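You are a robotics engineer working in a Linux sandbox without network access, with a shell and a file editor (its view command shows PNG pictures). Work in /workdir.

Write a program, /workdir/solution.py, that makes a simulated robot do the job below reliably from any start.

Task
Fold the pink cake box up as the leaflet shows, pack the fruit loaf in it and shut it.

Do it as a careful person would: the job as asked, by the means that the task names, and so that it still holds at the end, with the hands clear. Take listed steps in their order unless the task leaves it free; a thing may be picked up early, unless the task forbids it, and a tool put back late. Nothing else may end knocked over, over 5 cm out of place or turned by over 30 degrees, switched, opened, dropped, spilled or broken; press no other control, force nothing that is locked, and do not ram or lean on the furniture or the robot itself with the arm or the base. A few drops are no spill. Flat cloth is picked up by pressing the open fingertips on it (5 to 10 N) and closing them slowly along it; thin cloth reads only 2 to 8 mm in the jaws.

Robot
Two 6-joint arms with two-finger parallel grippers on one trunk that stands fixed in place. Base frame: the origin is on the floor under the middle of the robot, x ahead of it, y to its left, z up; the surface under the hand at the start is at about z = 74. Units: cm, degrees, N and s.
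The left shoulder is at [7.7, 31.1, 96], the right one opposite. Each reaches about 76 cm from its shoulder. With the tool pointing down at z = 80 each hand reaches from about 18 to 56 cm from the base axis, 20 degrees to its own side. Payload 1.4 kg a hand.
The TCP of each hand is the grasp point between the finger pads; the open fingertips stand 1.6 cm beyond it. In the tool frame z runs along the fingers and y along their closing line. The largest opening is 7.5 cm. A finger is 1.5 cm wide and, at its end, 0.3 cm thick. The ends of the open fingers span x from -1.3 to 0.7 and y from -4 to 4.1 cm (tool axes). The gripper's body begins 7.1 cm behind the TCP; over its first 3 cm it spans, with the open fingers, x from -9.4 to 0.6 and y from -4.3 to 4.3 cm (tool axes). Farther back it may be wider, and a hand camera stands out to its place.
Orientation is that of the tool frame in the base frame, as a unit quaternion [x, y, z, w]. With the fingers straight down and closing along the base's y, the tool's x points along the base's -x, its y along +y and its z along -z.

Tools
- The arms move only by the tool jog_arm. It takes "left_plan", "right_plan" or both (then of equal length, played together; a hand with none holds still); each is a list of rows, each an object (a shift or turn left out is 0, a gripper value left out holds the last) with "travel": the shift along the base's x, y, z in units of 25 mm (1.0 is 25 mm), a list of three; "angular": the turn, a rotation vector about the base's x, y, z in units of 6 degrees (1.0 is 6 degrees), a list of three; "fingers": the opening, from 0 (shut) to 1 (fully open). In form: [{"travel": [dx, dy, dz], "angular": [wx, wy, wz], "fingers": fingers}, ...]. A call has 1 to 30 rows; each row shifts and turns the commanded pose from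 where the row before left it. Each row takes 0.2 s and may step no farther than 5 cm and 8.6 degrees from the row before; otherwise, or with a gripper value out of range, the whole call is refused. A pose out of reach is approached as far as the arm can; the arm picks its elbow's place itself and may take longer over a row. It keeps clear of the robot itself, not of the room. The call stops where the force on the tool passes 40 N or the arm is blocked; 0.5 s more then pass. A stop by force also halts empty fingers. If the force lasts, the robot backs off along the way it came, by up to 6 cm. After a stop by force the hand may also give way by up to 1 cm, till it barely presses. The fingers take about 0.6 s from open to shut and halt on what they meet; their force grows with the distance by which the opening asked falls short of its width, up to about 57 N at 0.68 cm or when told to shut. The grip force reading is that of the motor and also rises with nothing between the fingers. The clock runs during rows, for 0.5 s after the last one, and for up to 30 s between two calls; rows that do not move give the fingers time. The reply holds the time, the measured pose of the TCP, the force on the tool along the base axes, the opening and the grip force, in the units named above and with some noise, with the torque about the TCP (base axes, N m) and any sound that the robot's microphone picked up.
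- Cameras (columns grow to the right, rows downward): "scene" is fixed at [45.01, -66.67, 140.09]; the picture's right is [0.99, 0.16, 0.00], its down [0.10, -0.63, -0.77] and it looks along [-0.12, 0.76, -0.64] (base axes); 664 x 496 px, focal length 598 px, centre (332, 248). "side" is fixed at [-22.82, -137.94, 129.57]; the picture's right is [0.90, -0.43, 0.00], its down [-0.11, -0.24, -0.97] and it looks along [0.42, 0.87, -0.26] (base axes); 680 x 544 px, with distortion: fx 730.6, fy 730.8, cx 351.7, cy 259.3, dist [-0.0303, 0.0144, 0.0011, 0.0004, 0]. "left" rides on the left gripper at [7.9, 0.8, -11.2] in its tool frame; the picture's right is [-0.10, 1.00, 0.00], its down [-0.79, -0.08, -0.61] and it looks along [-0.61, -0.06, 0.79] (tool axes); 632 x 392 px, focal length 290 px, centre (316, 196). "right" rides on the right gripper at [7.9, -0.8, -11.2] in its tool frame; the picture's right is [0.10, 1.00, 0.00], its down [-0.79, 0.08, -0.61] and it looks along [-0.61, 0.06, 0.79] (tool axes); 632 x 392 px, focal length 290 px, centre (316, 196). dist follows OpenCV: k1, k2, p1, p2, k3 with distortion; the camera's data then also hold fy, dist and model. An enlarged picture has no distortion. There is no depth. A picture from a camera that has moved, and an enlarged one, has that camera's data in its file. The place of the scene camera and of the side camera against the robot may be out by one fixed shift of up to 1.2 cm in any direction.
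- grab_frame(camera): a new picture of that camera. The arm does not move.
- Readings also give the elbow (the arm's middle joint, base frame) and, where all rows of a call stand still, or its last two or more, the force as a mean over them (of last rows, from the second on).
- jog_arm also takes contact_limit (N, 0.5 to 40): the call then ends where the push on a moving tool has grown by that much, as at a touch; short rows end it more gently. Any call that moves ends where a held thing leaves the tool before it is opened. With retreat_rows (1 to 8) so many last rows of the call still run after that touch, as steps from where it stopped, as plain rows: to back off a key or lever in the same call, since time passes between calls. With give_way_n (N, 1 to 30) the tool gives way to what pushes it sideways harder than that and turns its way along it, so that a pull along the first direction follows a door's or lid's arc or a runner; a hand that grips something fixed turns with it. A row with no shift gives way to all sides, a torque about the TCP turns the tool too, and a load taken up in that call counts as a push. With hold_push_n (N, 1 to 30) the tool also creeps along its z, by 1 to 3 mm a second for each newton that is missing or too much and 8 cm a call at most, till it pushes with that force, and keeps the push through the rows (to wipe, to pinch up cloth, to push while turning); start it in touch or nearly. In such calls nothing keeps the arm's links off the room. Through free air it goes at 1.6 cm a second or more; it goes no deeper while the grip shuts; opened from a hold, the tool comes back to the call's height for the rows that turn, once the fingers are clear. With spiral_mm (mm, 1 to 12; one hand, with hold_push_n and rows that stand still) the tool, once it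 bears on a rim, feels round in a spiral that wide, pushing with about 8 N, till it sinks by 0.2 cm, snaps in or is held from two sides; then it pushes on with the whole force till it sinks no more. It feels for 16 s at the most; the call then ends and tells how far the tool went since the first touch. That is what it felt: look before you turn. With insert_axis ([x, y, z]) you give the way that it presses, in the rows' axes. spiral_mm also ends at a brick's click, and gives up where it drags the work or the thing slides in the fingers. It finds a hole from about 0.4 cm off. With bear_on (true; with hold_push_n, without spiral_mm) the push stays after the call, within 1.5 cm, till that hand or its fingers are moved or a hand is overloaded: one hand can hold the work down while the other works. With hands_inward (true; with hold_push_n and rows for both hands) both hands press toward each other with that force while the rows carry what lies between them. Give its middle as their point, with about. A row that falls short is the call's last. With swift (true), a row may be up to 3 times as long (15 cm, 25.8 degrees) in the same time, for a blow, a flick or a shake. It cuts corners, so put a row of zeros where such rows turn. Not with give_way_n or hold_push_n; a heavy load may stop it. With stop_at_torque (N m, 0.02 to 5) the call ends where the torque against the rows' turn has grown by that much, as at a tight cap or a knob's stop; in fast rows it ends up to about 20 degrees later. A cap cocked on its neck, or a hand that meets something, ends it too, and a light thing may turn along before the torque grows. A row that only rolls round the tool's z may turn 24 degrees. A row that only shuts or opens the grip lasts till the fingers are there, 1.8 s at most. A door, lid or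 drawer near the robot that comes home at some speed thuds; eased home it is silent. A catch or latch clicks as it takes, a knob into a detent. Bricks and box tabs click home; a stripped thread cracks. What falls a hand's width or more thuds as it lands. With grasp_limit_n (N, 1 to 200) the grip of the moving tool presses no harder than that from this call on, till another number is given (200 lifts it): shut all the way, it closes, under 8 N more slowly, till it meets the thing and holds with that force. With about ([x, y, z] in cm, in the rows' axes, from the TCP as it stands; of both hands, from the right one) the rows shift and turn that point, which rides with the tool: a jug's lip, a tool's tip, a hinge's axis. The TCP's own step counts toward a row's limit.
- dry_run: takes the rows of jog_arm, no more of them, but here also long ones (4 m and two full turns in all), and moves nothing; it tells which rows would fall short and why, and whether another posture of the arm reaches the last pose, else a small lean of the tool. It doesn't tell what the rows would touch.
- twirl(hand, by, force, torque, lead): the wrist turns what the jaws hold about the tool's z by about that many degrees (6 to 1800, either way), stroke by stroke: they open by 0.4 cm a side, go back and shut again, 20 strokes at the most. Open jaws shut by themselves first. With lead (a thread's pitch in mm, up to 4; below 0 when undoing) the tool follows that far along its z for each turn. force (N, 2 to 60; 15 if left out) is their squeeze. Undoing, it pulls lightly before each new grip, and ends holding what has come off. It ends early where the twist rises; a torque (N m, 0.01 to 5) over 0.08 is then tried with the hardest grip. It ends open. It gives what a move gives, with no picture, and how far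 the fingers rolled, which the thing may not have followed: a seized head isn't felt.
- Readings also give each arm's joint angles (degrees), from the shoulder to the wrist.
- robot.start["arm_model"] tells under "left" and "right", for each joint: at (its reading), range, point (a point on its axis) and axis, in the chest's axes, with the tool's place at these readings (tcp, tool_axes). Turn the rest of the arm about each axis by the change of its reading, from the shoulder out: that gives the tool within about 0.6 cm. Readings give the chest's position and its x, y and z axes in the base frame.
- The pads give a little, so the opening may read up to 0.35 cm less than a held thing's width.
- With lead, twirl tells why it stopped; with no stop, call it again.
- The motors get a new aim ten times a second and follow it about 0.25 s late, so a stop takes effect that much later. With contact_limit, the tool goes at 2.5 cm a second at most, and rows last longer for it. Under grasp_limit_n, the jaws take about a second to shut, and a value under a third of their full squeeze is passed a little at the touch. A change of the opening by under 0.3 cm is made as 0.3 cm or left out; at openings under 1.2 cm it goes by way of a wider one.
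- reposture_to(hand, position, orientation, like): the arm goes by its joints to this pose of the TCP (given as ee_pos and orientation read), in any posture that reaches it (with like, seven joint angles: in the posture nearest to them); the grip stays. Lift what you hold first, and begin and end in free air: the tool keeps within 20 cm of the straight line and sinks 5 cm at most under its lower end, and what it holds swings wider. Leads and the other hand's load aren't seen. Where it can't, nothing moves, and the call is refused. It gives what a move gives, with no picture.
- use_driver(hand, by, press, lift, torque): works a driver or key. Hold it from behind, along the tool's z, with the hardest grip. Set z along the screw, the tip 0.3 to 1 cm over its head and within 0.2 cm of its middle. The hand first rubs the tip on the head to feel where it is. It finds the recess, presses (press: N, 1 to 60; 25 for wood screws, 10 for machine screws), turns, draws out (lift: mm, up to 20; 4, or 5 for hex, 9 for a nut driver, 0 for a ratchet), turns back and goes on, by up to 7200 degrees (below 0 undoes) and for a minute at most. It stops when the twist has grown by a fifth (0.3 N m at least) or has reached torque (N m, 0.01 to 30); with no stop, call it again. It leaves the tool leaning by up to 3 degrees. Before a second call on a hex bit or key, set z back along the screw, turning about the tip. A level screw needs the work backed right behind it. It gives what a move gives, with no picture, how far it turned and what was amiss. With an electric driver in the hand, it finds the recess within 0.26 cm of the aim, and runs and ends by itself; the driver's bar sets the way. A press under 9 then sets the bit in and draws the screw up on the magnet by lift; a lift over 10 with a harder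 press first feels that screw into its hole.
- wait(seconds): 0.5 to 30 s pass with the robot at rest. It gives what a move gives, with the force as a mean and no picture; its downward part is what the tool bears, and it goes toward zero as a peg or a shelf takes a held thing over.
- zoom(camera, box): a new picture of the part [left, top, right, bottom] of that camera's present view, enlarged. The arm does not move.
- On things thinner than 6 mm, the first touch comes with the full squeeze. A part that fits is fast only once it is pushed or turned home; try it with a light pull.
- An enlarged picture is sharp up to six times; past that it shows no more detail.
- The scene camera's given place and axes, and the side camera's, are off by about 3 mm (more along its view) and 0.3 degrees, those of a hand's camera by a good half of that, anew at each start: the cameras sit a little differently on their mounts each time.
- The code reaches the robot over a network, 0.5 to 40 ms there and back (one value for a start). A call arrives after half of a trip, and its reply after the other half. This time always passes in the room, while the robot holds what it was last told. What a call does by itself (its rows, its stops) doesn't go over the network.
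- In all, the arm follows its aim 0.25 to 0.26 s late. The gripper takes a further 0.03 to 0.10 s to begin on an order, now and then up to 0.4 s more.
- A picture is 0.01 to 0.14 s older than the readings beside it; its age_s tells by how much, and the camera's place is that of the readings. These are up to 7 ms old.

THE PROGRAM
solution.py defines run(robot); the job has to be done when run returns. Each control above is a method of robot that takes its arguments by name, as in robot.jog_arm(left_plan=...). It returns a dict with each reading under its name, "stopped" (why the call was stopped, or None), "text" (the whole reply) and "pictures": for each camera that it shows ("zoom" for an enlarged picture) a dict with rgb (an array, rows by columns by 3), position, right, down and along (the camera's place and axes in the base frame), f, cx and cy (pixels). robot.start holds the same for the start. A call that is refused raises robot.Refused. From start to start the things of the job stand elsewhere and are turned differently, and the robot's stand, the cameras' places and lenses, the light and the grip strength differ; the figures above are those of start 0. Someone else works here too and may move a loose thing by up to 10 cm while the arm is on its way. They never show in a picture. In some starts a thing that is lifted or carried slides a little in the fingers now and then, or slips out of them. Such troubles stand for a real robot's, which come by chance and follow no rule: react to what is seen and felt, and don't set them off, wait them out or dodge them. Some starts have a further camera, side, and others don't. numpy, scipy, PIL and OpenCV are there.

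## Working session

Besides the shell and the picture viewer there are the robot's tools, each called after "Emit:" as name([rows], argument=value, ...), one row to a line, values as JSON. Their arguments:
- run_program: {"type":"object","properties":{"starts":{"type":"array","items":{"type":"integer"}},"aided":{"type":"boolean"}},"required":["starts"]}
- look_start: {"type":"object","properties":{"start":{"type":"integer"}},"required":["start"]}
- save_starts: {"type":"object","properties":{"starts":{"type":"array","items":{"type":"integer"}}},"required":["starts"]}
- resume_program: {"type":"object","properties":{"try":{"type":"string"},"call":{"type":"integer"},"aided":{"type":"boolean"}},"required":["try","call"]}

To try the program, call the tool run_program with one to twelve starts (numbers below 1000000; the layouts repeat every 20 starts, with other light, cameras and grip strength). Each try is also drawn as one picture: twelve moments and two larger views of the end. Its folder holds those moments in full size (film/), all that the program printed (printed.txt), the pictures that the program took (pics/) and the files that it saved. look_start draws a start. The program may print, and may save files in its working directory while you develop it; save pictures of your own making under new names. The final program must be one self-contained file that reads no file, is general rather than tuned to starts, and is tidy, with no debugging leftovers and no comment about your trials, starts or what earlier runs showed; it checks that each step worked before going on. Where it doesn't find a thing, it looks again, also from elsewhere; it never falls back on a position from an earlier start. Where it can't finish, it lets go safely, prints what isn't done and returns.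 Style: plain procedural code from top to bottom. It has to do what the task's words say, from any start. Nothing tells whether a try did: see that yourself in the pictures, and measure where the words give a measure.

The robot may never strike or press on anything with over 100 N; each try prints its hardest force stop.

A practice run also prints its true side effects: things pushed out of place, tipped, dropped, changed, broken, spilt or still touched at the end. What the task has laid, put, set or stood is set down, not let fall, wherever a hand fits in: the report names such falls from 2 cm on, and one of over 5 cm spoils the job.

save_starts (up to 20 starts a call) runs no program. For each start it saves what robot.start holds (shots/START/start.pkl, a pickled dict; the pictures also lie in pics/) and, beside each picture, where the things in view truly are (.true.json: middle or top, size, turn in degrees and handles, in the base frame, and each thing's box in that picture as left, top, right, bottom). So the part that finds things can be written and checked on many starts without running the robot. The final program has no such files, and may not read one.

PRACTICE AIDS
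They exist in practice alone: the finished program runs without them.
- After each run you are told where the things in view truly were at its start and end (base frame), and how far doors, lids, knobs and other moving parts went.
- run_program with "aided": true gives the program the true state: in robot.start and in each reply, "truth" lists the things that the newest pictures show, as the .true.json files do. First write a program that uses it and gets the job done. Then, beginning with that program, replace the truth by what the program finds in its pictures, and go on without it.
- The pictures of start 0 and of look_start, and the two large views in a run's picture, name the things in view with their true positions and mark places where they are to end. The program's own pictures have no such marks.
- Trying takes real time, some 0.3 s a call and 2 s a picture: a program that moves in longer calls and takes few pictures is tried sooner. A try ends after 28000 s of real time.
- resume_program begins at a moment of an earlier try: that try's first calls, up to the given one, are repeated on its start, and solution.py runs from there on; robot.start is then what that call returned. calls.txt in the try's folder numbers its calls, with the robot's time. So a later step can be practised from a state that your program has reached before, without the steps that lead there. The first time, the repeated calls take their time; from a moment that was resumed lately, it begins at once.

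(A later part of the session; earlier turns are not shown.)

```bash
cd /workdir && cat src/est.py; cat src/dev.py
```

```text
# ---------------------------------------------------------------- one estimate of box, creases, arm errors and cameras

S = {}
ANGLE_AT = {n: 3 + i for i, n in enumerate(CREASES)}
ERROR_AT = {'left': slice(17, 38), 'right': slice(38, 59)}
CAMERA_AT = {'left': slice(59, 65), 'right': slice(65, 71), 'scene': slice(71, 77), 'side': slice(77, 83)}
TIP_CORNERS = np.array([[0.62, -3.91, 1.55], [0.62, 3.91, 1.55]])


def start_estimate():
    arm = [1.5, 1.5, 1.5, 2.5, 2.5, 2.0] + [0.8] * 3 + [0.7] * 3 + [0.5] * 3 + [0.4] * 6
    sigma = [30, 30, 180] + [0.2] * 14 + arm * 2 + ([0.13] * 3 + [0.2] * 3) * 2 + ([0.8] * 3 + [0.35] * 3) * 2
    S['x'] = np.r_[38.0, 10, np.zeros(len(sigma) - 2)]
    S['P'] = np.diag(np.square(sigma))


def loosen(box=(0, 0), **creases):
    """Lets the estimate allow for what a push may have done: the box by (cm, degrees), creases by degrees."""
    d = np.zeros(len(S['x']))
    d[:3] = box[0], box[0], box[1]
    for name, s in creases.items():
        d[ANGLE_AT[name]] = s
    S['P'] = S['P'] + np.diag(d ** 2)


def expect(spread, **creases):
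    """Sets the creases to the angles that they should have now."""
    for name, a in creases.items():
        i = ANGLE_AT[name]
        S['x'][i] = a
        S['P'][i, :] = S['P'][:, i] = 0
        S['P'][i, i] = spread ** 2


def box(x=None):
    return box_frame(*(S['x'] if x is None else x)[:3])


def frames(x=None):
    x = S['x'] if x is None else x
    return panel_frames(box(x), dict(zip(CREASES, x[3:17])))


def angle(name):
    return S['x'][ANGLE_AT[name]]


def error_basis(hand, q):
    """How the arm's unknown joint offsets, sag and mounting shift and turn the tool from where it is read."""
    _, J, _ = forward(S['arm'][hand], q, True)
    return np.hstack([J, (J * J[2] * 1.9)[:, 1:4], np.eye(6), J * (q - [35, 30, 95, 50, 90, 0]) / 57])


def nudged(T, e):
    return pose(Rot.from_rotvec(e[3:], degrees=True).as_matrix() @ T[:3, :3], T[:3, 3] + e[:3])


def tool(hand):
    """Where the hand truly is."""
    r = S['reading']
    return nudged(read_pose(r, hand), error_basis(hand, read_joints(r, hand)) @ S['x'][ERROR_AT[hand]])


def place_camera(view, x):
    """Sets the view's camera pose from the estimate; returns its pivot and how the estimate moves it."""
    name, C = view['name'], camera_pose(view['pic'])
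    D = np.zeros((6, len(x)))
    if name in HANDS:
        M = view['read']
        D[:, ERROR_AT[name]] = view['basis']
        D[:3, CAMERA_AT[name]][:, :3] = D[3:, CAMERA_AT[name]][:, 3:] = M[:3, :3]
    else:
        M = C
        D[:, CAMERA_AT[name]] = np.eye(6)
    T = nudged(M, D @ x + view['jitter'])
    view['C'] = T @ np.linalg.inv(M) @ C
    return T[:3, 3], D


def view_of(name, pic):
    view = make_view(pic)
    view.update(name=name, jitter=np.zeros(6))
    if name in HANDS:
        view.update(read=read_pose(S['reading'], name), basis=error_basis(name, read_joints(S['reading'], name)))
    solid = cv2.morphologyEx((view['dark'] & ~view['mask']).astype(np.uint8), cv2.MORPH_OPEN, np.ones((11, 11), np.uint8))
    view['hidden'] = cv2.dilate(solid, np.ones((9, 9), np.uint8)) > 0
    place_camera(view, S['x'])
    return view


def observe(H, residual, noise):
    K = S['P'] @ H.T @ np.linalg.inv(H @ S['P'] @ H.T + noise ** 2 * np.eye(len(H)))
    S['x'] = S['x'] + K @ residual
    S['P'] = S['P'] - K @ H @ S['P']


def calibrate_mount(hand, pic):
    """Finds how the camera sits on the hand from where it shows the two open fingertips."""
    K = np.linalg.inv(read_pose(S['reading'], hand)) @ camera_pose(pic)
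    g = cv2.GaussianBlur(pic['rgb'].astype(np.float32).max(2), (0, 0), 0.6)
    for corner, nominal in zip(TIP_CORNERS, project(pic, K, TIP_CORNERS)):
        x0, y0 = int(nominal[0]) - 14, int(nominal[1]) - 12
        sub = cv2.resize(g[y0:y0 + 34, x0:x0 + 28], None, fx=4, fy=4, interpolation=cv2.INTER_CUBIC)
        low, high = np.percentile(sub[-24:], 15), np.median(sub[:24])
        count, label, stats, _ = cv2.connectedComponentsWithStats((sub < (low + high) / 2).astype(np.uint8))
        if high - low < 35 or count < 2:
            continue
        ys, xs = np.nonzero(label == 1 + np.argmax(stats[1:, 4]))
        top = np.sort(ys)[min(6, len(ys) - 1)]
        seen = np.array([x0 + (xs[ys <= top + 12].mean() + 0.5) / 4 - 0.5, y0 + (top + 0.5) / 4 - 0.5])
        if np.linalg.norm(seen - nominal) < 10:
            H = np.zeros((2, len(S['x'])))
            H[:, CAMERA_AT[hand]] = np.array([(project(pic, nudged(np.eye(4), 0.01 * e) @ K, corner) - nominal) / 0.01
                                              for e in np.eye(6)]).T
            observe(H, seen - nominal - H @ S['x'], 0.6)


def fit(views, x, spans):
    """Fits the estimate, from x on, to the outlines in the views. Returns it with its covariance."""
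    n = len(x)
    x = x.copy()
    jitter = np.concatenate([np.repeat((0.05, 0.12) if v['name'] in HANDS else (0.01, 0.01), 3) for v in views])
    prior = np.diag(np.r_[np.zeros(n), jitter ** -2.0])
    prior[:n, :n] = np.linalg.inv(S['P'])
    for v in views:
        v['jitter'] = np.zeros(6)
        place_camera(v, x)
    for reach in spans:
        found = [match_outline(v, frames(x), reach) for v in views]
        for _ in range(3):
            F = frames(x)
            stack = np.array(list(F.values()))
            A, g = prior.copy(), prior @ np.concatenate([S['x'] - x] + [-v['jitter'] for v in views])
            for k, (v, (R, target, ok)) in enumerate(zip(views, found)):
                pivot, D = place_camera(v, x)
                R, target, C = R[ok], target[ok], v['C']
                part, normal = R[:, 0].astype(int), R[:, 6:8]
                X = np.einsum('nij,nj->ni', stack[part, :3, :3], R[:, 1:4]) + stack[part, :3, 3]
                Q = (X - C[:3, 3]) @ C[:3, :3]
                G = v['pic']['f'] / Q[:, 2:] * np.c_[normal, -(normal * Q[:, :2]).sum(1) / Q[:, 2]] @ C[:3, :3].T
                miss = ((target - project(v['pic'], C, X)) * normal).sum(1)
                J = np.zeros((len(R), len(A)))
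                J[:, n + 6 * k:n + 6 * k + 6] = twist = -np.c_[G, np.radians(np.cross(X - pivot, G))]
                J[:, :n] = twist @ D
                J[:, :3] = np.c_[G[:, :2], np.radians(np.cross(X - F['base'][:3, 3], G)[:, 2])]
                for name, i in ANGLE_AT.items():
                    T, p = F[name], PANELS[name]
                    J[:, i] = MOVED_BY[name][part] * np.radians(np.cross(X - apply(T, p['point']), G) @ (T[:3, :3] @ p['axis']))
                noise = np.hypot(0.05 * v['pic']['f'] / Q[:, 2], 0.6) + 0.4 * (reach - 3)
                w = 0.25 / (np.hypot(0.05 * v['pic']['f'] / Q[:, 2], 0.6) * noise) / (1 + (miss / noise / 1.5) ** 2) ** 2
                A += J.T @ (w[:, None] * J)
                g += J.T @ (w * miss)
            step = np.linalg.solve(A, g)
            x += step[:n]
            for v, s in zip(views, step[n:].reshape(-1, 6)):
                v['jitter'] += s
                place_camera(v, x)
    return x, np.linalg.inv(A)[:n, :n]


def grab(name, around=None, radius=17):
    """A view from a hand camera, or from a fixed camera enlarged around a point."""
    robot = S['robot']
    if name in HANDS or around is None:
        return view_of(name, robot.grab_frame(camera=name)['pictures'][name])
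    pic = robot.start['pictures'][name]
    C = camera_pose(pic)
    u, v = project(pic, C, around)
    rows, cols = pic['rgb'].shape[:2]
    h = min(radius * pic['f'] / np.linalg.norm(around - C[:3, 3]), rows / 2)
    w = h * cols / rows
    u, v = np.clip(u, w, cols - w), np.clip(v, h, rows - h)
    return view_of(name, robot.zoom(camera=name, box=[float(a) for a in (u - w, v - h, u + w, v + h)])['pictures']['zoom'])


# ---- dev overlay (never part of the final program)
import pickle, time, sys, os, traceback, contextlib
np.set_printoptions(precision=2, suppress=True, linewidth=200)
NAMES={'front wall':'front','wall top':'top','inner wall':'inner','back wall':'back','lid':'lid','lid flap':'flap','right side':'sideR','left side':'sideL','right lid wing':'wingR','left lid wing':'wingL','right front ear':'fearR','left front ear':'fearL','right back ear':'bearR','left back ear':'bearL'}
DEV={'n':0,'depth':0,'last':{},'box':None,'loaf':None,'truth':{},'snap':(),'views':[],'stop':99,'resume':None,'retry':True,'keep':True}
def things(): return DEV['truth']
def true_angles(): return {NAMES[n[14:]]:t['now'] for n,t in things().items() if n[14:] in NAMES and 'now' in t}
def true_box():
    t=things().get('pink cake box'); return t and np.array([*t['centre'][:2],t['yaw']])
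def true_loaf():
    t=things().get('fruit loaf'); return t and np.array([*t['centre'][:2],t['yaw'],t['centre'][2]-TABLE])
def say(tag,*hands):
    r=S['reading']; a=true_angles()
    s='%s #%d t%.0f '%(tag,S['robot'].n,r['clock'])+' '.join('%s %.0f'%(k,v) for k,v in sorted(a.items()) if abs(v-DEV['last'].get(k,0))>1.5)
    DEV['last'].update({k:v for k,v in a.items() if abs(v-DEV['last'].get(k,0))>1.5})
    if 'lock_front' in tag: s+=' <%.1f %.1f %.1f>'%(a['front'],a['top'],a['inner'])
    if DEV.get('fine'):
        t=things()['pink cake box']; e=(np.array(t['centre'])-box()[:3,3])@box()[:3,:3]
        s=s[:s.index(' t',len(tag))]+' <%.0f %.0f %.0f> e %s tilt %s'%(a['back'],a['lid'],a['flap'],e.round(2),t.get('tilt'))
    for key,now in () if DEV.get('fine') else (('box',true_box()),('loaf',true_loaf())):
        if now is not None and (DEV[key] is None or np.abs((now-DEV[key])*([1,1,0.3,1][:len(now)])).max()>0.25):
            DEV[key]=now; s+=' | %s %s'%(key,now.round(1))
    t=things().get('pink cake box')
    if t and t.get('tilt',0)>3: s+=' tilt %.0f'%t['tilt']
    for h in hands:
        A=S['aim'][h];T=tool(h)
        s+=' | %s tip %s off %s F %s w %.2f'%(h[0],tip(h).round(1),((apply(T,TIP)-apply(A,TIP))@box()[:3,:3]).round(1),(np.array(r[h+'_force'])@box()[:3,:3]).round(0),r[h+'_width'])
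    print(re.sub(r'\[ ','[',re.sub(r' +',' ',s)))
def draw(view,x,scale=1):
    im=cv2.resize(view['pic']['rgb'],None,fx=scale,fy=scale,interpolation=cv2.INTER_CUBIC)
    hid=cv2.resize(view['hidden'].astype(np.uint8),im.shape[1::-1])>0
    im[hid,2]=np.minimum(im[hid,2].astype(int)+50,255)
    R,t,ok=match_outline(view,frames(x),3)
    for r,o in zip(R,ok):
        cv2.circle(im,tuple(np.round(((r[4:6]+0.5)*scale-0.5)*4).astype(int)),5,(0,255,0) if o else (0,80,255),-1,cv2.LINE_AA,2)
    return im
def keep(tag,v,overlay=False):
    DEV['n']+=1
    cv2.imwrite('s%03d_%s.jpg'%(DEV['n'],tag),(draw(v,S['x']) if overlay else v['pic']['rgb'])[:,:,::-1])
def snap(tag,*names,radius=15):
    for n in names: keep(tag+'_'+n,_grab(n,box()[:3,3]+[0,0,3],radius))
def state(): return {k:v for k,v in S.items() if k!='robot'}
class Counted:
    def __init__(s,robot): s._r=robot; s.n=0; s.start=robot.start; s.Refused=robot.Refused; s.take(robot.start)
    def take(s,r): DEV['truth'].update({t['name']:t for t in r.get('truth',[])})
    def __getattr__(s,k):
        f=getattr(s._r,k)
        def g(**kw):
            s.n+=1
            r=f(**kw); s.take(r)
            for l in r['text'].split('\n'):
                if k in('jog_arm','wait') and not l.startswith(('head pan','left_','right_','clock','chest','left joints','right joints','truth','[','{',' ')): print('  NOTE',s.n,l[:160])
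            return r
        return g
def where(depth=2):
    f=sys._getframe(depth)
    while f.f_code.co_name in ('attempt','<listcomp>','<genexpr>','<dictcomp>'): f=f.f_back
    return '%s:%d'%(f.f_code.co_name,f.f_lineno)
def traced(f,hands):
    def g(*a,**k):
        DEV['depth']+=1
        try: return f(*a,**k)
        finally:
            DEV['depth']-=1
            if not DEV['depth']: say(' %s %s'%(f.__name__[0],where()),*hands(a,k))
    return g
move=traced(move,lambda a,k:a[0]); travel=traced(travel,lambda a,k:()); grip=traced(grip,lambda a,k:[h for h in k if h in HANDS]); wait=traced(wait,lambda a,k:()); settle=traced(settle,lambda a,k:a)
_grab,_look,_locate,_see_loaf,_attempt=grab,look,locate_box,see_loaf,attempt
def grab(*a,**k):
    v=_grab(*a,**k); DEV['views'].append(v); return v
def report(tag,views,before,extra):
    b=true_box(); t=true_angles(); e=S['x'][:3]-b if b is not None else np.zeros(3); e[2]=wrap(e[2])
    print('LOOK %d %s #%d agree %s err %s '%(DEV['n']+1,tag,S['robot'].n,' '.join('%d/%d'%tally([v],S['x']) for v in views),e.round(1))+' '.join('%s %.0f/%.0f'%(k,angle(k),v) for k,v in sorted(t.items()) if abs(angle(k)-v)>3.5),'cpu %.1f'%(time.process_time()-DEV['t0']))
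    if DEV['keep']:
        pickle.dump({'tag':tag,'before':before,'extra':extra,'truth':(b,t),'arm':S['arm'],'views':[{**{k:v[k] for k in ('name','read','basis') if k in v},'pic':{**v['pic'],'rgb':cv2.imencode('.jpg',v['pic']['rgb'],[1,95,cv2.IMWRITE_JPEG_SAMPLING_FACTOR,cv2.IMWRITE_JPEG_SAMPLING_FACTOR_444])[1]}} for v in views]},open('l%03d.pkl'%(DEV['n']+1),'wb'))
    for v in views: keep(tag.split(':')[0]+'_'+v['name'],v,True)
def look(*a,**k):
    DEV['views']=[]; before=S['x'].copy(),S['P'].copy(); DEV['t0']=time.process_time(); tag=where()
    try: return _look(*a,**k)
    finally: report(tag,DEV['views'],before,k)
def locate_box(views,**k):
    before=S['x'].copy(),S['P'].copy(); DEV['t0']=time.process_time()
    ok=_locate(views,**k); report('locate:%s'%ok,views,before,k or None); return ok
def see_loaf(view,*a):
    s=_see_loaf(view,*a); t=true_loaf()
    print('LOAF',DEV['n']+1,view['name'],s and np.round(s,1),'err',s and t is not None and np.round([s[0]-t[0],s[1]-t[1],(s[2]-t[2]+90)%180-90],1)); keep('loaf_'+view['name'],view)
    return s
def attempt(action,*a,**k):
    trouble=_attempt(action,*a,**k)
    if trouble:
        print('TROUBLE',action.__name__,a if action.__name__ not in('move','grip') else '',trouble,'#%d'%S['robot'].n)
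        if not DEV['retry']: snap('trouble',*[n for n in S['robot'].start['pictures'] if n!='scene']); raise SystemExit
    return trouble
def checkpoint(name):
    pickle.dump((state(),S['robot'].n,S['robot'].start,{k:DEV[k] for k in ('truth','last')}),open('cp_%s.pkl'%name,'wb'))
def restore(robot,path):
    s,robot.n,robot.start,d=pickle.load(open(path,'rb')); S.update(s); DEV.update(d); S['robot']=robot
def main(robot):
    first=0
    if DEV['resume']:
        path,first=glob_one(robot.start); restore(robot,path)
    else:
        start_estimate(); start_motion(robot)
    for k,(what,*step) in enumerate(STEPS):
        if k<first: continue
        if k>=DEV['stop']: checkpoint(k); print('STOP %d #%d t%.0f'%(k,robot.n,S['reading']['clock'])); break
        checkpoint(k); print('STEP %d %s #%d t%.0f'%(k,what,robot.n,S['reading']['clock']))
        trouble=do_step(*step)
        if trouble:
            clear_hands(); print('GAVE UP',what,trouble); break
    else: print('FINISHED')
    print('END',' '.join('%s %.0f'%kv for kv in sorted(true_angles().items())),'box',true_box(),'loaf',true_loaf(),'t%.0f'%S['reading']['clock'])
def glob_one(start):
    import glob
    best=None
    for log in glob.glob('/workdir/runs/%03d_*/log.txt'%DEV['resume']):
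        for m in re.finditer(r'^(?:STEP|STOP) (\d+) .*?t(\d+)$',open(log).read(),re.M):
            if abs(int(m[2])-start['clock'])<6:
                path=log.replace('log.txt','cp_%s.pkl'%m[1]); r=pickle.load(open(path,'rb'))[0]['reading']
                d=sum(np.abs(np.array(r[h+'_ee_pos'])-start[h+'_ee_pos']).sum() for h in HANDS)+0.001*abs(r['clock']-start['clock'])
                if best is None or d<best[0]: best=d,path,int(m[1])
    print('RESUME',best)
    return best[1:]
def run(robot):
    with open('log.txt','w',buffering=1) as f, contextlib.redirect_stdout(f):
        try: main(Counted(robot))
        except SystemExit: pass
        except Exception: print(traceback.format_exc()[-1200:])
```

```bash
cd /workdir && ls runs | tail -20; cat runs/083_*/log.txt | cut -c1-200 | head -80; cat tools/lid.py; python3 tools/lid.py 081 082 078 | cut -c1-220
```

```text
074_start8
075_start13
076_start17
077_start17
078_start0
078_start3
078_start4
078_start6
078_start7
078_start8
079_start4
080_start8
081_start10
081_start11
081_start13
081_start14
081_start15
081_start9
082_start11
083_start0
RESUME (np.float64(0.1200000000000121), '/workdir/runs/078_start0/cp_15.pkl', 15)
STEP 15 shut the lid #366 t646
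 t hold_front:998 #368 <40 1 64> e [-0.04 -0.05 -0.04] tilt 0
LOOK 1 hold_front:999 #369 agree 112/116 err [0.1 0.1 0. ]  cpu 0.2
 m hold_front:1000 #370 <40 1 64> e [-0.1 -0.07 -0.04] tilt 0 | r tip [-2.7 -4.5 3.4] off [-0.1 0.2 0. ] F [-1. 1. 2.] w 3.04
 s hold_front:1001 #372 <40 1 64> e [-0.1 -0.07 -0.04] tilt 0 | r tip [-2.6 -4.7 3.4] off [-0. 0. 0.] F [1. 0. -4.] w 3.04
 g hold_front:1002 #373 <40 0 64> e [-0.11 0.03 0.06] tilt 0 | r tip [-2.6 -4.7 3.4] off [0. 0.1 0. ] F [1. 1. -0.] w 0.88
 t shut_lid:1357 #376 <40 0 64> e [-0.1 -0.07 0.06] tilt 0
LOOK 2 shut_lid:1358 #378 agree 9/34 82/83 err [0.1 0.1 0. ]  cpu 0.3
 m shut_lid:1360 #379 <40 0 64> e [0.03 -0.2 0.06] tilt 1 | l tip [0.1 16.8 10.1] off [-0.5 -0. -0.1] F [-2. 2. 2.] w 5.60
 m bring:1348 #380 <56 2 71> e [-0.07 -0.21 0.06] tilt 1 | l tip [0.4 12.8 12.1] off [-0.2 -0. -0.2] F [-0. 1. -3.] w 5.60
 m bring:1348 #381 <63 4 91> e [-0.07 -0.31 0.06] tilt 1 | l tip [0.3 9.8 12.6] off [-0.3 0.1 -0.4] F [-1. 0. -1.] w 4.48
 m bring:1348 #382 <70 6 100> e [-0.07 -0.31 0.06] tilt 1 | l tip [0.3 7.6 12.8] off [-0.3 0.2 -0.6] F [0. 1. -1.] w 4.17
 g leave_front:1012 #384 <69 6 100> e [-0.07 -0.31 -0.04] tilt 0 | r tip [-2.6 -5. 3.6] off [-0. -0.2 0.2] F [-0. -1. -0.] w 2.97
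 m leave_front:1013 #385 <69 6 100> e [-0.07 -0.31 -0.04] tilt 0 | r tip [-2.5 -21.1 12.1] off [0.1 -0.1 0.1] F [4. 1. 0.] w 2.97
 t shut_lid:1364 #387 <69 6 100> e [-0.07 -0.31 -0.04] tilt 0
 m bring:1348 #388 <85 8 105> e [-0.07 -0.31 -0.04] tilt 0 | l tip [0.2 3.8 12.8] off [-0.4 0.3 -0.6] F [-4. 3. 2.] w 3.88
 m bring:1348 #389 <89 11 115> e [-0.07 -0.31 -0.04] tilt 0 | l tip [0.2 2.2 12.2] off [-0.3 0.7 -0.6] F [-4. 3. 1.] w 3.88
 m bring:1348 #390 <90 22 123> e [-0.07 -0.31 -0.04] tilt 0 | l tip [0.2 0.8 11.1] off [-0.4 1. -0.3] F [-4. 5. 2.] w 3.81
 m bring:1348 #391 <90 39 130> e [-0.07 -0.31 -0.04] tilt 0 | l tip [0.2 -0.2 9.3] off [-0.4 0.9 0.2] F [-4. 6. 3.] w 3.81
 s bring:1350 #394 <90 49 127> e [-0.07 -0.31 -0.04] tilt 0 | l tip [0.4 -1. 8.7] off [-0.2 0.1 -0.4] F [3. -4. 4.] w 3.81
 m bring:1348 #395 <89 54 148> e [-0.06 -0.51 -0.04] tilt 0 | l tip [0.3 -0.5 8.4] off [-0.3 0.7 0.4] F [-1. 4. 4.] w 2.59
 s bring:1350 #398 <90 55 138> e [-0.06 -0.51 -0.04] tilt 0 | l tip [0.4 -0.7 7.9] off [-0.2 0.5 -0.1] F [-4. 5. 2.] w 3.33
 m bring:1348 #399 <85 68 134> e [-0.06 -0.51 -0.04] tilt 0 | l tip [0.3 -0.7 7.2] off [-0.3 0.6 0.2] F [-4. 6. 3.] w 3.67
 s bring:1350 #402 <86 74 133> e [-0.06 -0.51 -0.04] tilt 0 | l tip [0.5 -1.1 6.7] off [-0.1 0.2 -0.2] F [3. -7. 4.] w 3.67
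 m shut_lid:1369 #403 <90 94 86> e [0.04 -0.5 -0.04] tilt 0 | l tip [0.4 -2.1 5.8] off [-0.2 0.4 -0.3] F [-2. 1. 14.] w 5.74
 w shut_lid:1370 #404 <90 94 86> e [0.04 -0.5 -0.04] tilt 0
 m let_go:903 #405 <90 55 79> e [0.04 -0.5 -0.04] tilt 0 | l tip [0.3 -2.7 14.7] off [-0.3 -0.2 -0.5] F [0. -0. -3.] w 5.74
 t shut_lid:1374 #407 <51 55 79> e [0.04 -0.5 -0.04] tilt 0
LOOK 4 shut_lid:1375 #409 agree 11/43 12/27 err [-0.   0.5  0. ] back 88/51 bearL 93/89 flap 88/79 lid 68/55 cpu 0.7
TROUBLE shut_lid () the box is not where it was #409
 g clear_hands:1493 #411 <51 55 79> e [0.04 -0.5 -0.04] tilt 0 | l tip [0. 15.9 14.8] off [-0. -0.1 -0. ] F [-0. -1. 1.] w 7.46 | r tip [-0.1 -11.8 12.9] off [0. 0.1 -0. ] F [-1. -1. 2.] w 4.97
 m clear_hands:1497 #412 <51 55 79> e [0.04 -0.5 -0.04] tilt 0 | l tip [-0.7 16.7 18.6] off [-0.6 -0.1 0.8] F [-0. -1. -2.] w 7.46
 m clear_hands:1497 #414 <51 55 79> e [0.04 -0.5 -0.04] tilt 0 | r tip [-0.3 -12. 14.9] off [-0.2 -0.1 -1. ] F [-1. 0. -2.] w 4.97
 m clear_hands:1497 #415 <51 55 79> e [0.04 -0.5 -0.04] tilt 0 | r tip [-0.2 -12. 18. ] off [-0.1 -0.1 -1. ] F [0. 1. -3.] w 4.97
GAVE UP shut the lid the box is not where it was
END back 51 bearL 89 bearR 87 fearL 90 fearR 90 flap 79 front 90 inner 90 lid 55 sideL 90 sideR 90 top 89 wingL 92 wingR 92 box [33.2 -2.9 -3. ] loaf [ 33.   -2.8 177.    1.8] t720
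import re,sys,glob,numpy as np
for d in sorted(sum((glob.glob('/workdir/runs/%s*/log.txt'%a) for a in sys.argv[1:]),[])):
    t=open(d).read()
    if 'STEP 15' not in t: continue
    a={'back':47,'lid':0,'flap':62};out=[];err=''
    for l in t[t.index('STEP 15'):].split('\n'):
        if l.startswith('LOOK'):
            err+=' '+re.search(r'err \[ *\S+ +(\S+)',l)[1]
            continue
        if l.startswith('TROUBLE'): out.append('TROUBLE'); 
        h=l.split('|')[0]; ch=re.findall(r'(back|lid|flap) (-?\d+)',h)
        if not l.startswith(' ') or not ch: continue
        a.update({k:int(v) for k,v in ch})
        b,L,f=np.radians([a['back'],a['back']+a['lid'],a['back']+a['lid']+a['flap']])
        y=5.15+5.31*np.cos(b)+9.34*np.cos(L)+4.5*np.cos(f); z=0.14+5.31*np.sin(b)+9.34*np.sin(L)+4.5*np.sin(f)
        if a['lid']>15: out.append('%d/%d/%d'%(a['back'],a['lid'],a['flap'])+('(%.1f,%.1f)'%(y+4.3,z-5.6) if -1.2<z-5.6<1.2 else ''))
    print(d.split('/')[-2],'ey',err,' '.join(out[:14]))
078_start0 ey  0.1 0.1 0.1 90/24/120 90/41/127 88/57/132(2.5,0.7) 85/73/123(2.1,-1.1) 90/94/86 87/90/89
078_start3 ey  -0.3 -0.4 -0.3 90/25/118 90/44/126 84/66/126(2.4,0.0) 86/76/120 90/94/86 88/94/86
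078_start7 ey  0.1 -0.1 0.1 90/16/111 90/30/111 87/56/107 85/70/110(1.1,-0.7) 85/76/96 89/95/85 88/95/85
078_start8 ey  -0.2 -0.3 -0.1 90/30/111 86/55/109 86/68/109(0.9,-0.5) 86/76/99 90/94/87 88/94/87
081_start10 ey  -0.1 -0.2 -0.1 90/25/118 90/42/125 90/46/125 87/59/133(2.7,0.6) 87/61/133(2.7,0.4) 85/72/127(2.4,-0.9) 85/80/127 90/94/85 87/88/91
081_start11 ey  0.3 0.3 0.9 0.3 0.3 90/22/122 90/38/130 90/42/128 90/51/137 86/66/133(2.7,-0.1) 86/72/133(2.8,-0.9) 90/94/86 51/55/81 TROUBLE TROUBLE TROUBLE TROUBLE TROUBLE TROUBLE
081_start13 ey  0.1 0.1 0.2 90/17/108 90/26/114 90/44/120 90/53/116(1.1,1.1) 86/65/122(1.9,-0.1) 89/62/122(1.6,-0.1) 89/70/120 86/80/118 86/96/84 86/94/86
081_start14 ey  -0.6 -1.2 -0.7 90/17/105 90/32/105 85/59/100 85/66/95(-0.1,0.2) 85/68/93(-0.2,-0.0) 85/72/97(0.1,-0.8) 85/78/97 90/94/86 88/94/86
081_start15 ey  -0.4 -0.4 -0.4 90/18/99 90/25/110 90/46/112 88/51/112 88/62/119(1.5,0.0) 86/73/114 86/77/102 90/94/86 88/94/86
081_start9 ey  0.3 0.2 0.3 90/28/115 87/55/112 87/58/112(1.1,0.8) 85/68/121(1.9,-0.4) 85/71/121(1.9,-0.8) 85/78/111 90/94/87 88/94/87
082_start11 ey  0.3 0.4 0.1 0.8 0.1 1.1 0.3 90/20/129 TROUBLE 90/36/134 90/38/134 TROUBLE 90/47/138 90/52/141 89/60/138(2.9,0.4) 89/65/138(2.8,-0.2) 90/68/103(0.1,-1.1) 90/39/82 38/30/68
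```

```bash
cd /workdir && cat src/model.py src/find.py; cat tools/m.py
```

```text
TABLE = 74.0
CARD = 0.28


def sym(half):
    return half + [(-x, y) for x, y in half[::-1]]


def make_panels():
    """Panels of the flat blank in its own frame (x to its right side, y to the lid, z from mid-card):
    parent, a point on the crease, the crease's axis, outline."""
    P = {'base': (None, None, None, sym([(7.65, -5.15), (7.65, 5.15)])),
         'front': ('base', (0, -5.15), (-1, 0), sym([(7.8, -10.45), (7.8, -5.15)])),
         'top': ('front', (0, -10.45), (-1, 0), sym([(7.4, -11.13), (7.4, -10.45)])),
         'inner': ('top', (0, -11.13), (-1, 0),
                   sym([(2.35, -16.25), (2.55, -16.55), (5.75, -16.55), (5.95, -16.25), (7.1, -16.25), (7.35, -11.13)])),
         'back': ('base', (0, 5.15), (1, 0), sym([(7.68, 5.15), (7.68, 10.46)])),
         'lid': ('back', (0, 10.46), (1, 0), sym([(7.25, 10.46), (7.25, 19.8)])),
         'flap': ('lid', (0, 19.8), (1, 0), sym([(6.7, 19.8), (5.6, 24.3)]))}
    wing = [(7.25, 11.15), (8.2, 11.3), (9.1, 11.9), (10.0, 12.85), (10.9, 14.25), (11.8, 16.15), (11.8, 17.4), (7.25, 19.1)]
    for s, n in ((1, 'R'), (-1, 'L')):
        P['side' + n] = ('base', (7.65 * s, 0), (0, -s), [(s * x, y) for x, y in
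                         [(7.65, -4.85), (12.97, -4.85), (12.97, 4.85), (7.65, 4.85)]])
        P['wing' + n] = ('lid', (7.22 * s, 0), (0, -s), [(s * x, y) for x, y in wing])
        for t, m in ((-1, 'fear'), (1, 'bear')):
            P[m + n] = ('side' + n, (0, 4.82 * t), (t, 0), [(s * x, t * y) for x, y in
                        [(7.98, 4.85), (12.8, 4.85), (12.8, 8.85), (11.85, 10.83), (7.98, 10.83)]])
    out = {}
    for name, (parent, point, axis, poly) in P.items():
        poly = np.array(poly, float)
        if cv2.contourArea(poly.astype(np.float32), True) < 0:
            poly = poly[::-1]
        out[name] = {'parent': parent, 'poly': poly,
                     'point': parent and np.r_[point, 0.0], 'axis': parent and np.r_[axis, 0.0]}
    return out


PANELS = make_panels()
CREASES = [n for n in PANELS if n != 'base']
SLOTS = [np.array([(a, -4.75), (a, -4.3), (b, -4.3), (b, -4.75)]) for a, b in ((2.38, 6.03), (-6.03, -2.38))]


def box_frame(x, y, yaw):
    return pose(turn([0, 0, 1], yaw), [x, y, TABLE + CARD / 2])


def panel_frames(B, angles):
    F = {'base': B}
    for n in CREASES:
        p = PANELS[n]
        F[n] = F[p['parent']] @ hinge(p['point'], p['axis'], angles.get(n, 0.0))
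    return F


def apply(T, P):
    return np.asarray(P, float) @ T[:3, :3].T + T[:3, 3]


def camera_pose(pic):
    U, _, Vt = np.linalg.svd(np.array([pic['right'], pic['down'], pic['along']]).T)
    return pose(U @ Vt, pic['position'])


def project(pic, C, P):
    Q = (np.asarray(P, float) - C[:3, 3]) @ C[:3, :3]
    z = np.maximum(Q[..., 2], 0.5)
    return np.stack([pic['cx'] + pic['f'] * Q[..., 0] / z, pic['cy'] + pic['f'] * Q[..., 1] / z], -1) - 0.5


def outline_samples(step=0.45):
    """Points along the panels' outlines: (panel, place, outward normal, is it a cut edge)."""
    out = {}
    for name, p in PANELS.items():
        rows = []
        for poly in [p['poly']] + (SLOTS if name == 'base' else []):
            for a, b in zip(poly, np.roll(poly, -1, 0)):
                L = np.linalg.norm(b - a)
                n = np.array([b[1] - a[1], a[0] - b[0]]) / L
                k = int(L / step)
                for t in (np.arange(k) + 0.5) / max(k, 1):
                    x = a + t * (b - a)
                    probe = tuple(x + 0.12 * n)
                    joined = poly is p['poly'] and any(
                        (o == p['parent'] or PANELS[o]['parent'] == name) and
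                        cv2.pointPolygonTest(PANELS[o]['poly'].astype(np.float32), probe, False) > 0 for o in PANELS)
                    rows.append([*x, *n, not joined])
        out[name] = np.array(rows)
    return out


SAMPLES = outline_samples()


# ---------------------------------------------------------------- finding the box and the loaf

CELL = 0.5
GRID = np.stack(np.meshgrid(np.arange(-10, 90, CELL), np.arange(-50, 62, CELL), [TABLE + CARD], indexing='ij'), -1)[:, :, 0]


def wrap(deg):
    return (deg + 180) % 360 - 180


def tally(views, x):
    """How many outline points are found in the views, and how many should be: those before other card needn't."""
    hits = total = 0
    for view in views:
        place_camera(view, x)
        R, target, ok = match_outline(view, frames(x), 4)
        found = ok & (np.linalg.norm(target - R[:, 4:6], axis=1) < 3)
        backed = profiles(render(view, frames(x)), R[:, 4:6], R[:, 6:8], np.array([6.0]))[:, 0] > 0 if len(R) else found
        hits, total = hits + found.sum(), total + (found | ~backed).sum()
    return hits, total


def agreement(views, x):
    hits, total = tally(views, x)
    return hits / max(total, 60)


def likeness(views, x):
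    """Rates an estimate: outline that is there counts for it; outline that isn't, and wrongly coloured areas, against it."""
    hits, total = tally(views, x)
    wrong = 0
    for view in views:
        drawn = render(view, frames(x), 4) > 0
        seen, blind = (m[2::4, 2::4][:drawn.shape[0], :drawn.shape[1]] for m in (view['mask'], view['hidden'] | view['crust']))
        wrong += ((drawn != seen) & ~blind).sum()
    return hits - 0.5 * (total - hits) - 0.15 * wrong


def scan_crease(views, name, angles):
    """Sets a crease to that one of the angles at which the box is most like the views."""
    def at(a):
        x = S['x'].copy()
        x[ANGLE_AT[name]] = a
        return x
    expect(4, **{name: max(angles, key=lambda a: likeness(views, at(a)))})


def table_map(view):
    """What a view says of each cell of the table: above 0 where pink card hides it, below 0 where it is bare."""
    u = project(view['pic'], view['C'], GRID).astype(np.float32)
    evidence = np.where(view['mask'], 1, np.where(view['hidden'], 0, -0.5)).astype(np.float32)
    weight = ((GRID - view['C'][:3, 3]) @ view['C'][:3, 2] > 3) * (1 if view['name'] in HANDS else 2)
    return (cv2.remap(evidence, u[..., 0], u[..., 1], cv2.INTER_NEAREST) * weight).astype(np.float32)


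def shadow(view, x, half=56):
    """The cells round the box's middle that it hides from the camera."""
    out, eye = np.zeros((2 * half + 1, 2 * half + 1), np.float32), view['C'][:3, 3]
    for name, T in frames(x).items():
        P = apply(T, np.c_[PANELS[name]['poly'], np.zeros(len(PANELS[name]['poly']))])
        P = eye + (P - eye) * ((TABLE + CARD - eye[2]) / np.minimum(P[:, 2] - eye[2], -2))[:, None]
        cv2.fillPoly(out, [np.round((P[:, 1::-1] - x[1::-1]) / CELL + half).astype(np.int32)], 1)
    return out


def likely_places(views):
    """Tries the box, folded as it is, at all places and turns. Returns the three best unlike ones."""
    maps, found, best = [table_map(v) for v in views], [], []
    near = np.linalg.norm(GRID[..., :2] - [38, 8], axis=2) < 36
    for yaw in range(-180, 180, 6):
        x = np.r_[S['x'][:2], yaw, S['x'][3:]]
        score = near * sum(cv2.dilate(cv2.filter2D(m, -1, shadow(v, x), borderType=cv2.BORDER_CONSTANT),
                                      np.ones((9, 9) if v['name'] in HANDS else (3, 3))) for v, m in zip(views, maps))
        cell = np.unravel_index(np.argmax(cv2.GaussianBlur(score, (0, 0), 2)), score.shape)
        found.append((score.max(), *GRID[cell][:2], yaw))
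    for _, *place in sorted(found, reverse=True):
        if all(abs(wrap(place[2] - p[2])) > 25 for p in best):
            best.append(place)
    return best[:3]


def fit_creases(views, spans, ranges):
    """As fit; the creases whose angle is in doubt are first searched for over their ranges (low, high)."""
    loosen(**{name: 15 for name in ranges})
    x, P = fit(views, S['x'], spans)
    if not ranges:
        return x, P
    before, S['x'] = S['x'], x
    for name in list(ranges) * min(len(ranges), 2):
        scan_crease(views, name, np.arange(ranges[name][0], ranges[name][1] + 1, 4))
        before[ANGLE_AT[name]] = angle(name)
    x, S['x'] = S['x'], before
    return fit(views, x, (6, 4, 3, 3))


def locate_box(views, **ranges):
    """Finds the box anywhere in the views. Tells whether it did."""
    before, fits = (S['x'], S['P']), []
    for place in [before[0][:3]] + likely_places(views):
        S['x'], S['P'] = np.r_[place, before[0][3:]], before[1].copy()
        S['P'][:3] = S['P'][:, :3] = 0
        loosen((1.5, 4))
        x, P = fit_creases(views, (40, 30, 20, 12, 8, 5, 3, 3), ranges)
        fits.append((agreement(views, x), x, P))
    quality, x, P = max(fits, key=lambda f: f[0])
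    S['x'], S['P'] = (x, P) if quality > 0.6 else before
    for view in views:
        place_camera(view, S['x'])
    return quality > 0.6


def look(*cameras, **ranges):
    """Updates the estimate from new pictures."""
    views = [grab(name, box()[:3, 3]) for name in cameras]
    x, P = fit_creases(views, (25, 15, 8, 5, 3, 3), ranges)
    if agreement(views, x) < 0.5:
        raise Failed('the box is not where it was')
    S['x'], S['P'] = x, P
    return views


def on_plane(view, pixels, z):
    """Where the rays through pixels meet the level z."""
    pic, C = view['pic'], view['C']
    rays = np.c_[(np.asarray(pixels, float) + 0.5 - [pic['cx'], pic['cy']]) / pic['f'], np.ones(len(pixels))] @ C[:3, :3].T
    return C[:3, 3] + rays * ((z - C[2, 3]) / np.minimum(rays[:, 2], -0.05))[:, None]


def see_loaf(view, height=0.0):
    """The top of a loaf that stands at a height above the table, as (x, y, yaw, how far its outline is from a whole loaf's), or None."""
    mask = cv2.morphologyEx(view['crust'].astype(np.uint8), cv2.MORPH_OPEN, np.ones((3, 3), np.uint8))
    mask = cv2.morphologyEx(mask, cv2.MORPH_CLOSE, np.ones((9, 9), np.uint8))
    best = None
    for contour in cv2.findContours(mask, cv2.RETR_EXTERNAL, cv2.CHAIN_APPROX_NONE)[0]:
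        P = on_plane(view, contour[:, 0], TABLE + height + 2.65)[:, :2].astype(np.float32)
        (x, y), (a, b), yaw = cv2.minAreaRect(P)
        if a < b:
            a, b, yaw = b, a, yaw + 90
        misfit = abs(a - 10.9) + 2 * abs(b - 5.1)
        if a * b > 8 and a < 16 and b < 9 and 12 < x < 70 and abs(y) < 50 and (best is None or misfit < best[3]):
            best = x, y, yaw, misfit
    return best
# m.py start first last [touch]
exec(open('/workdir/tools/base.py').read()); exec(open('/workdir/tools/mock.py').read())
M['draw']=os.environ.get('D','').split(',')
first,last=int(sys.argv[2]),int(sys.argv[3])
for n in eval('['+sys.argv[1]+']'):
    print('START',n); mock_start(n)
    if last<=3: EASELS=({12:(46,19.5),8:(49.5,20),3:(46,29),2:(47,42),0:(67,16),9:(64,17),15:(55,18.5),7:(51,31),14:(55,26),17:(56,25),1:(55,30),16:(54,29)}.get(n,(56,30)),)
    for k,(what,f,a,_) in enumerate(STEPS[:last]):
        M['touch']=len(sys.argv)>4 and k>=first; M['every']=2 if k>=first else 1000
        if last>3 and k>=first: print('--',k,what,'t%.0f'%M['t'],S['x'][:3])
        try: globals()[f.__name__](*a)
        except Failed as e: print('FAILED',k,what,e); break
```

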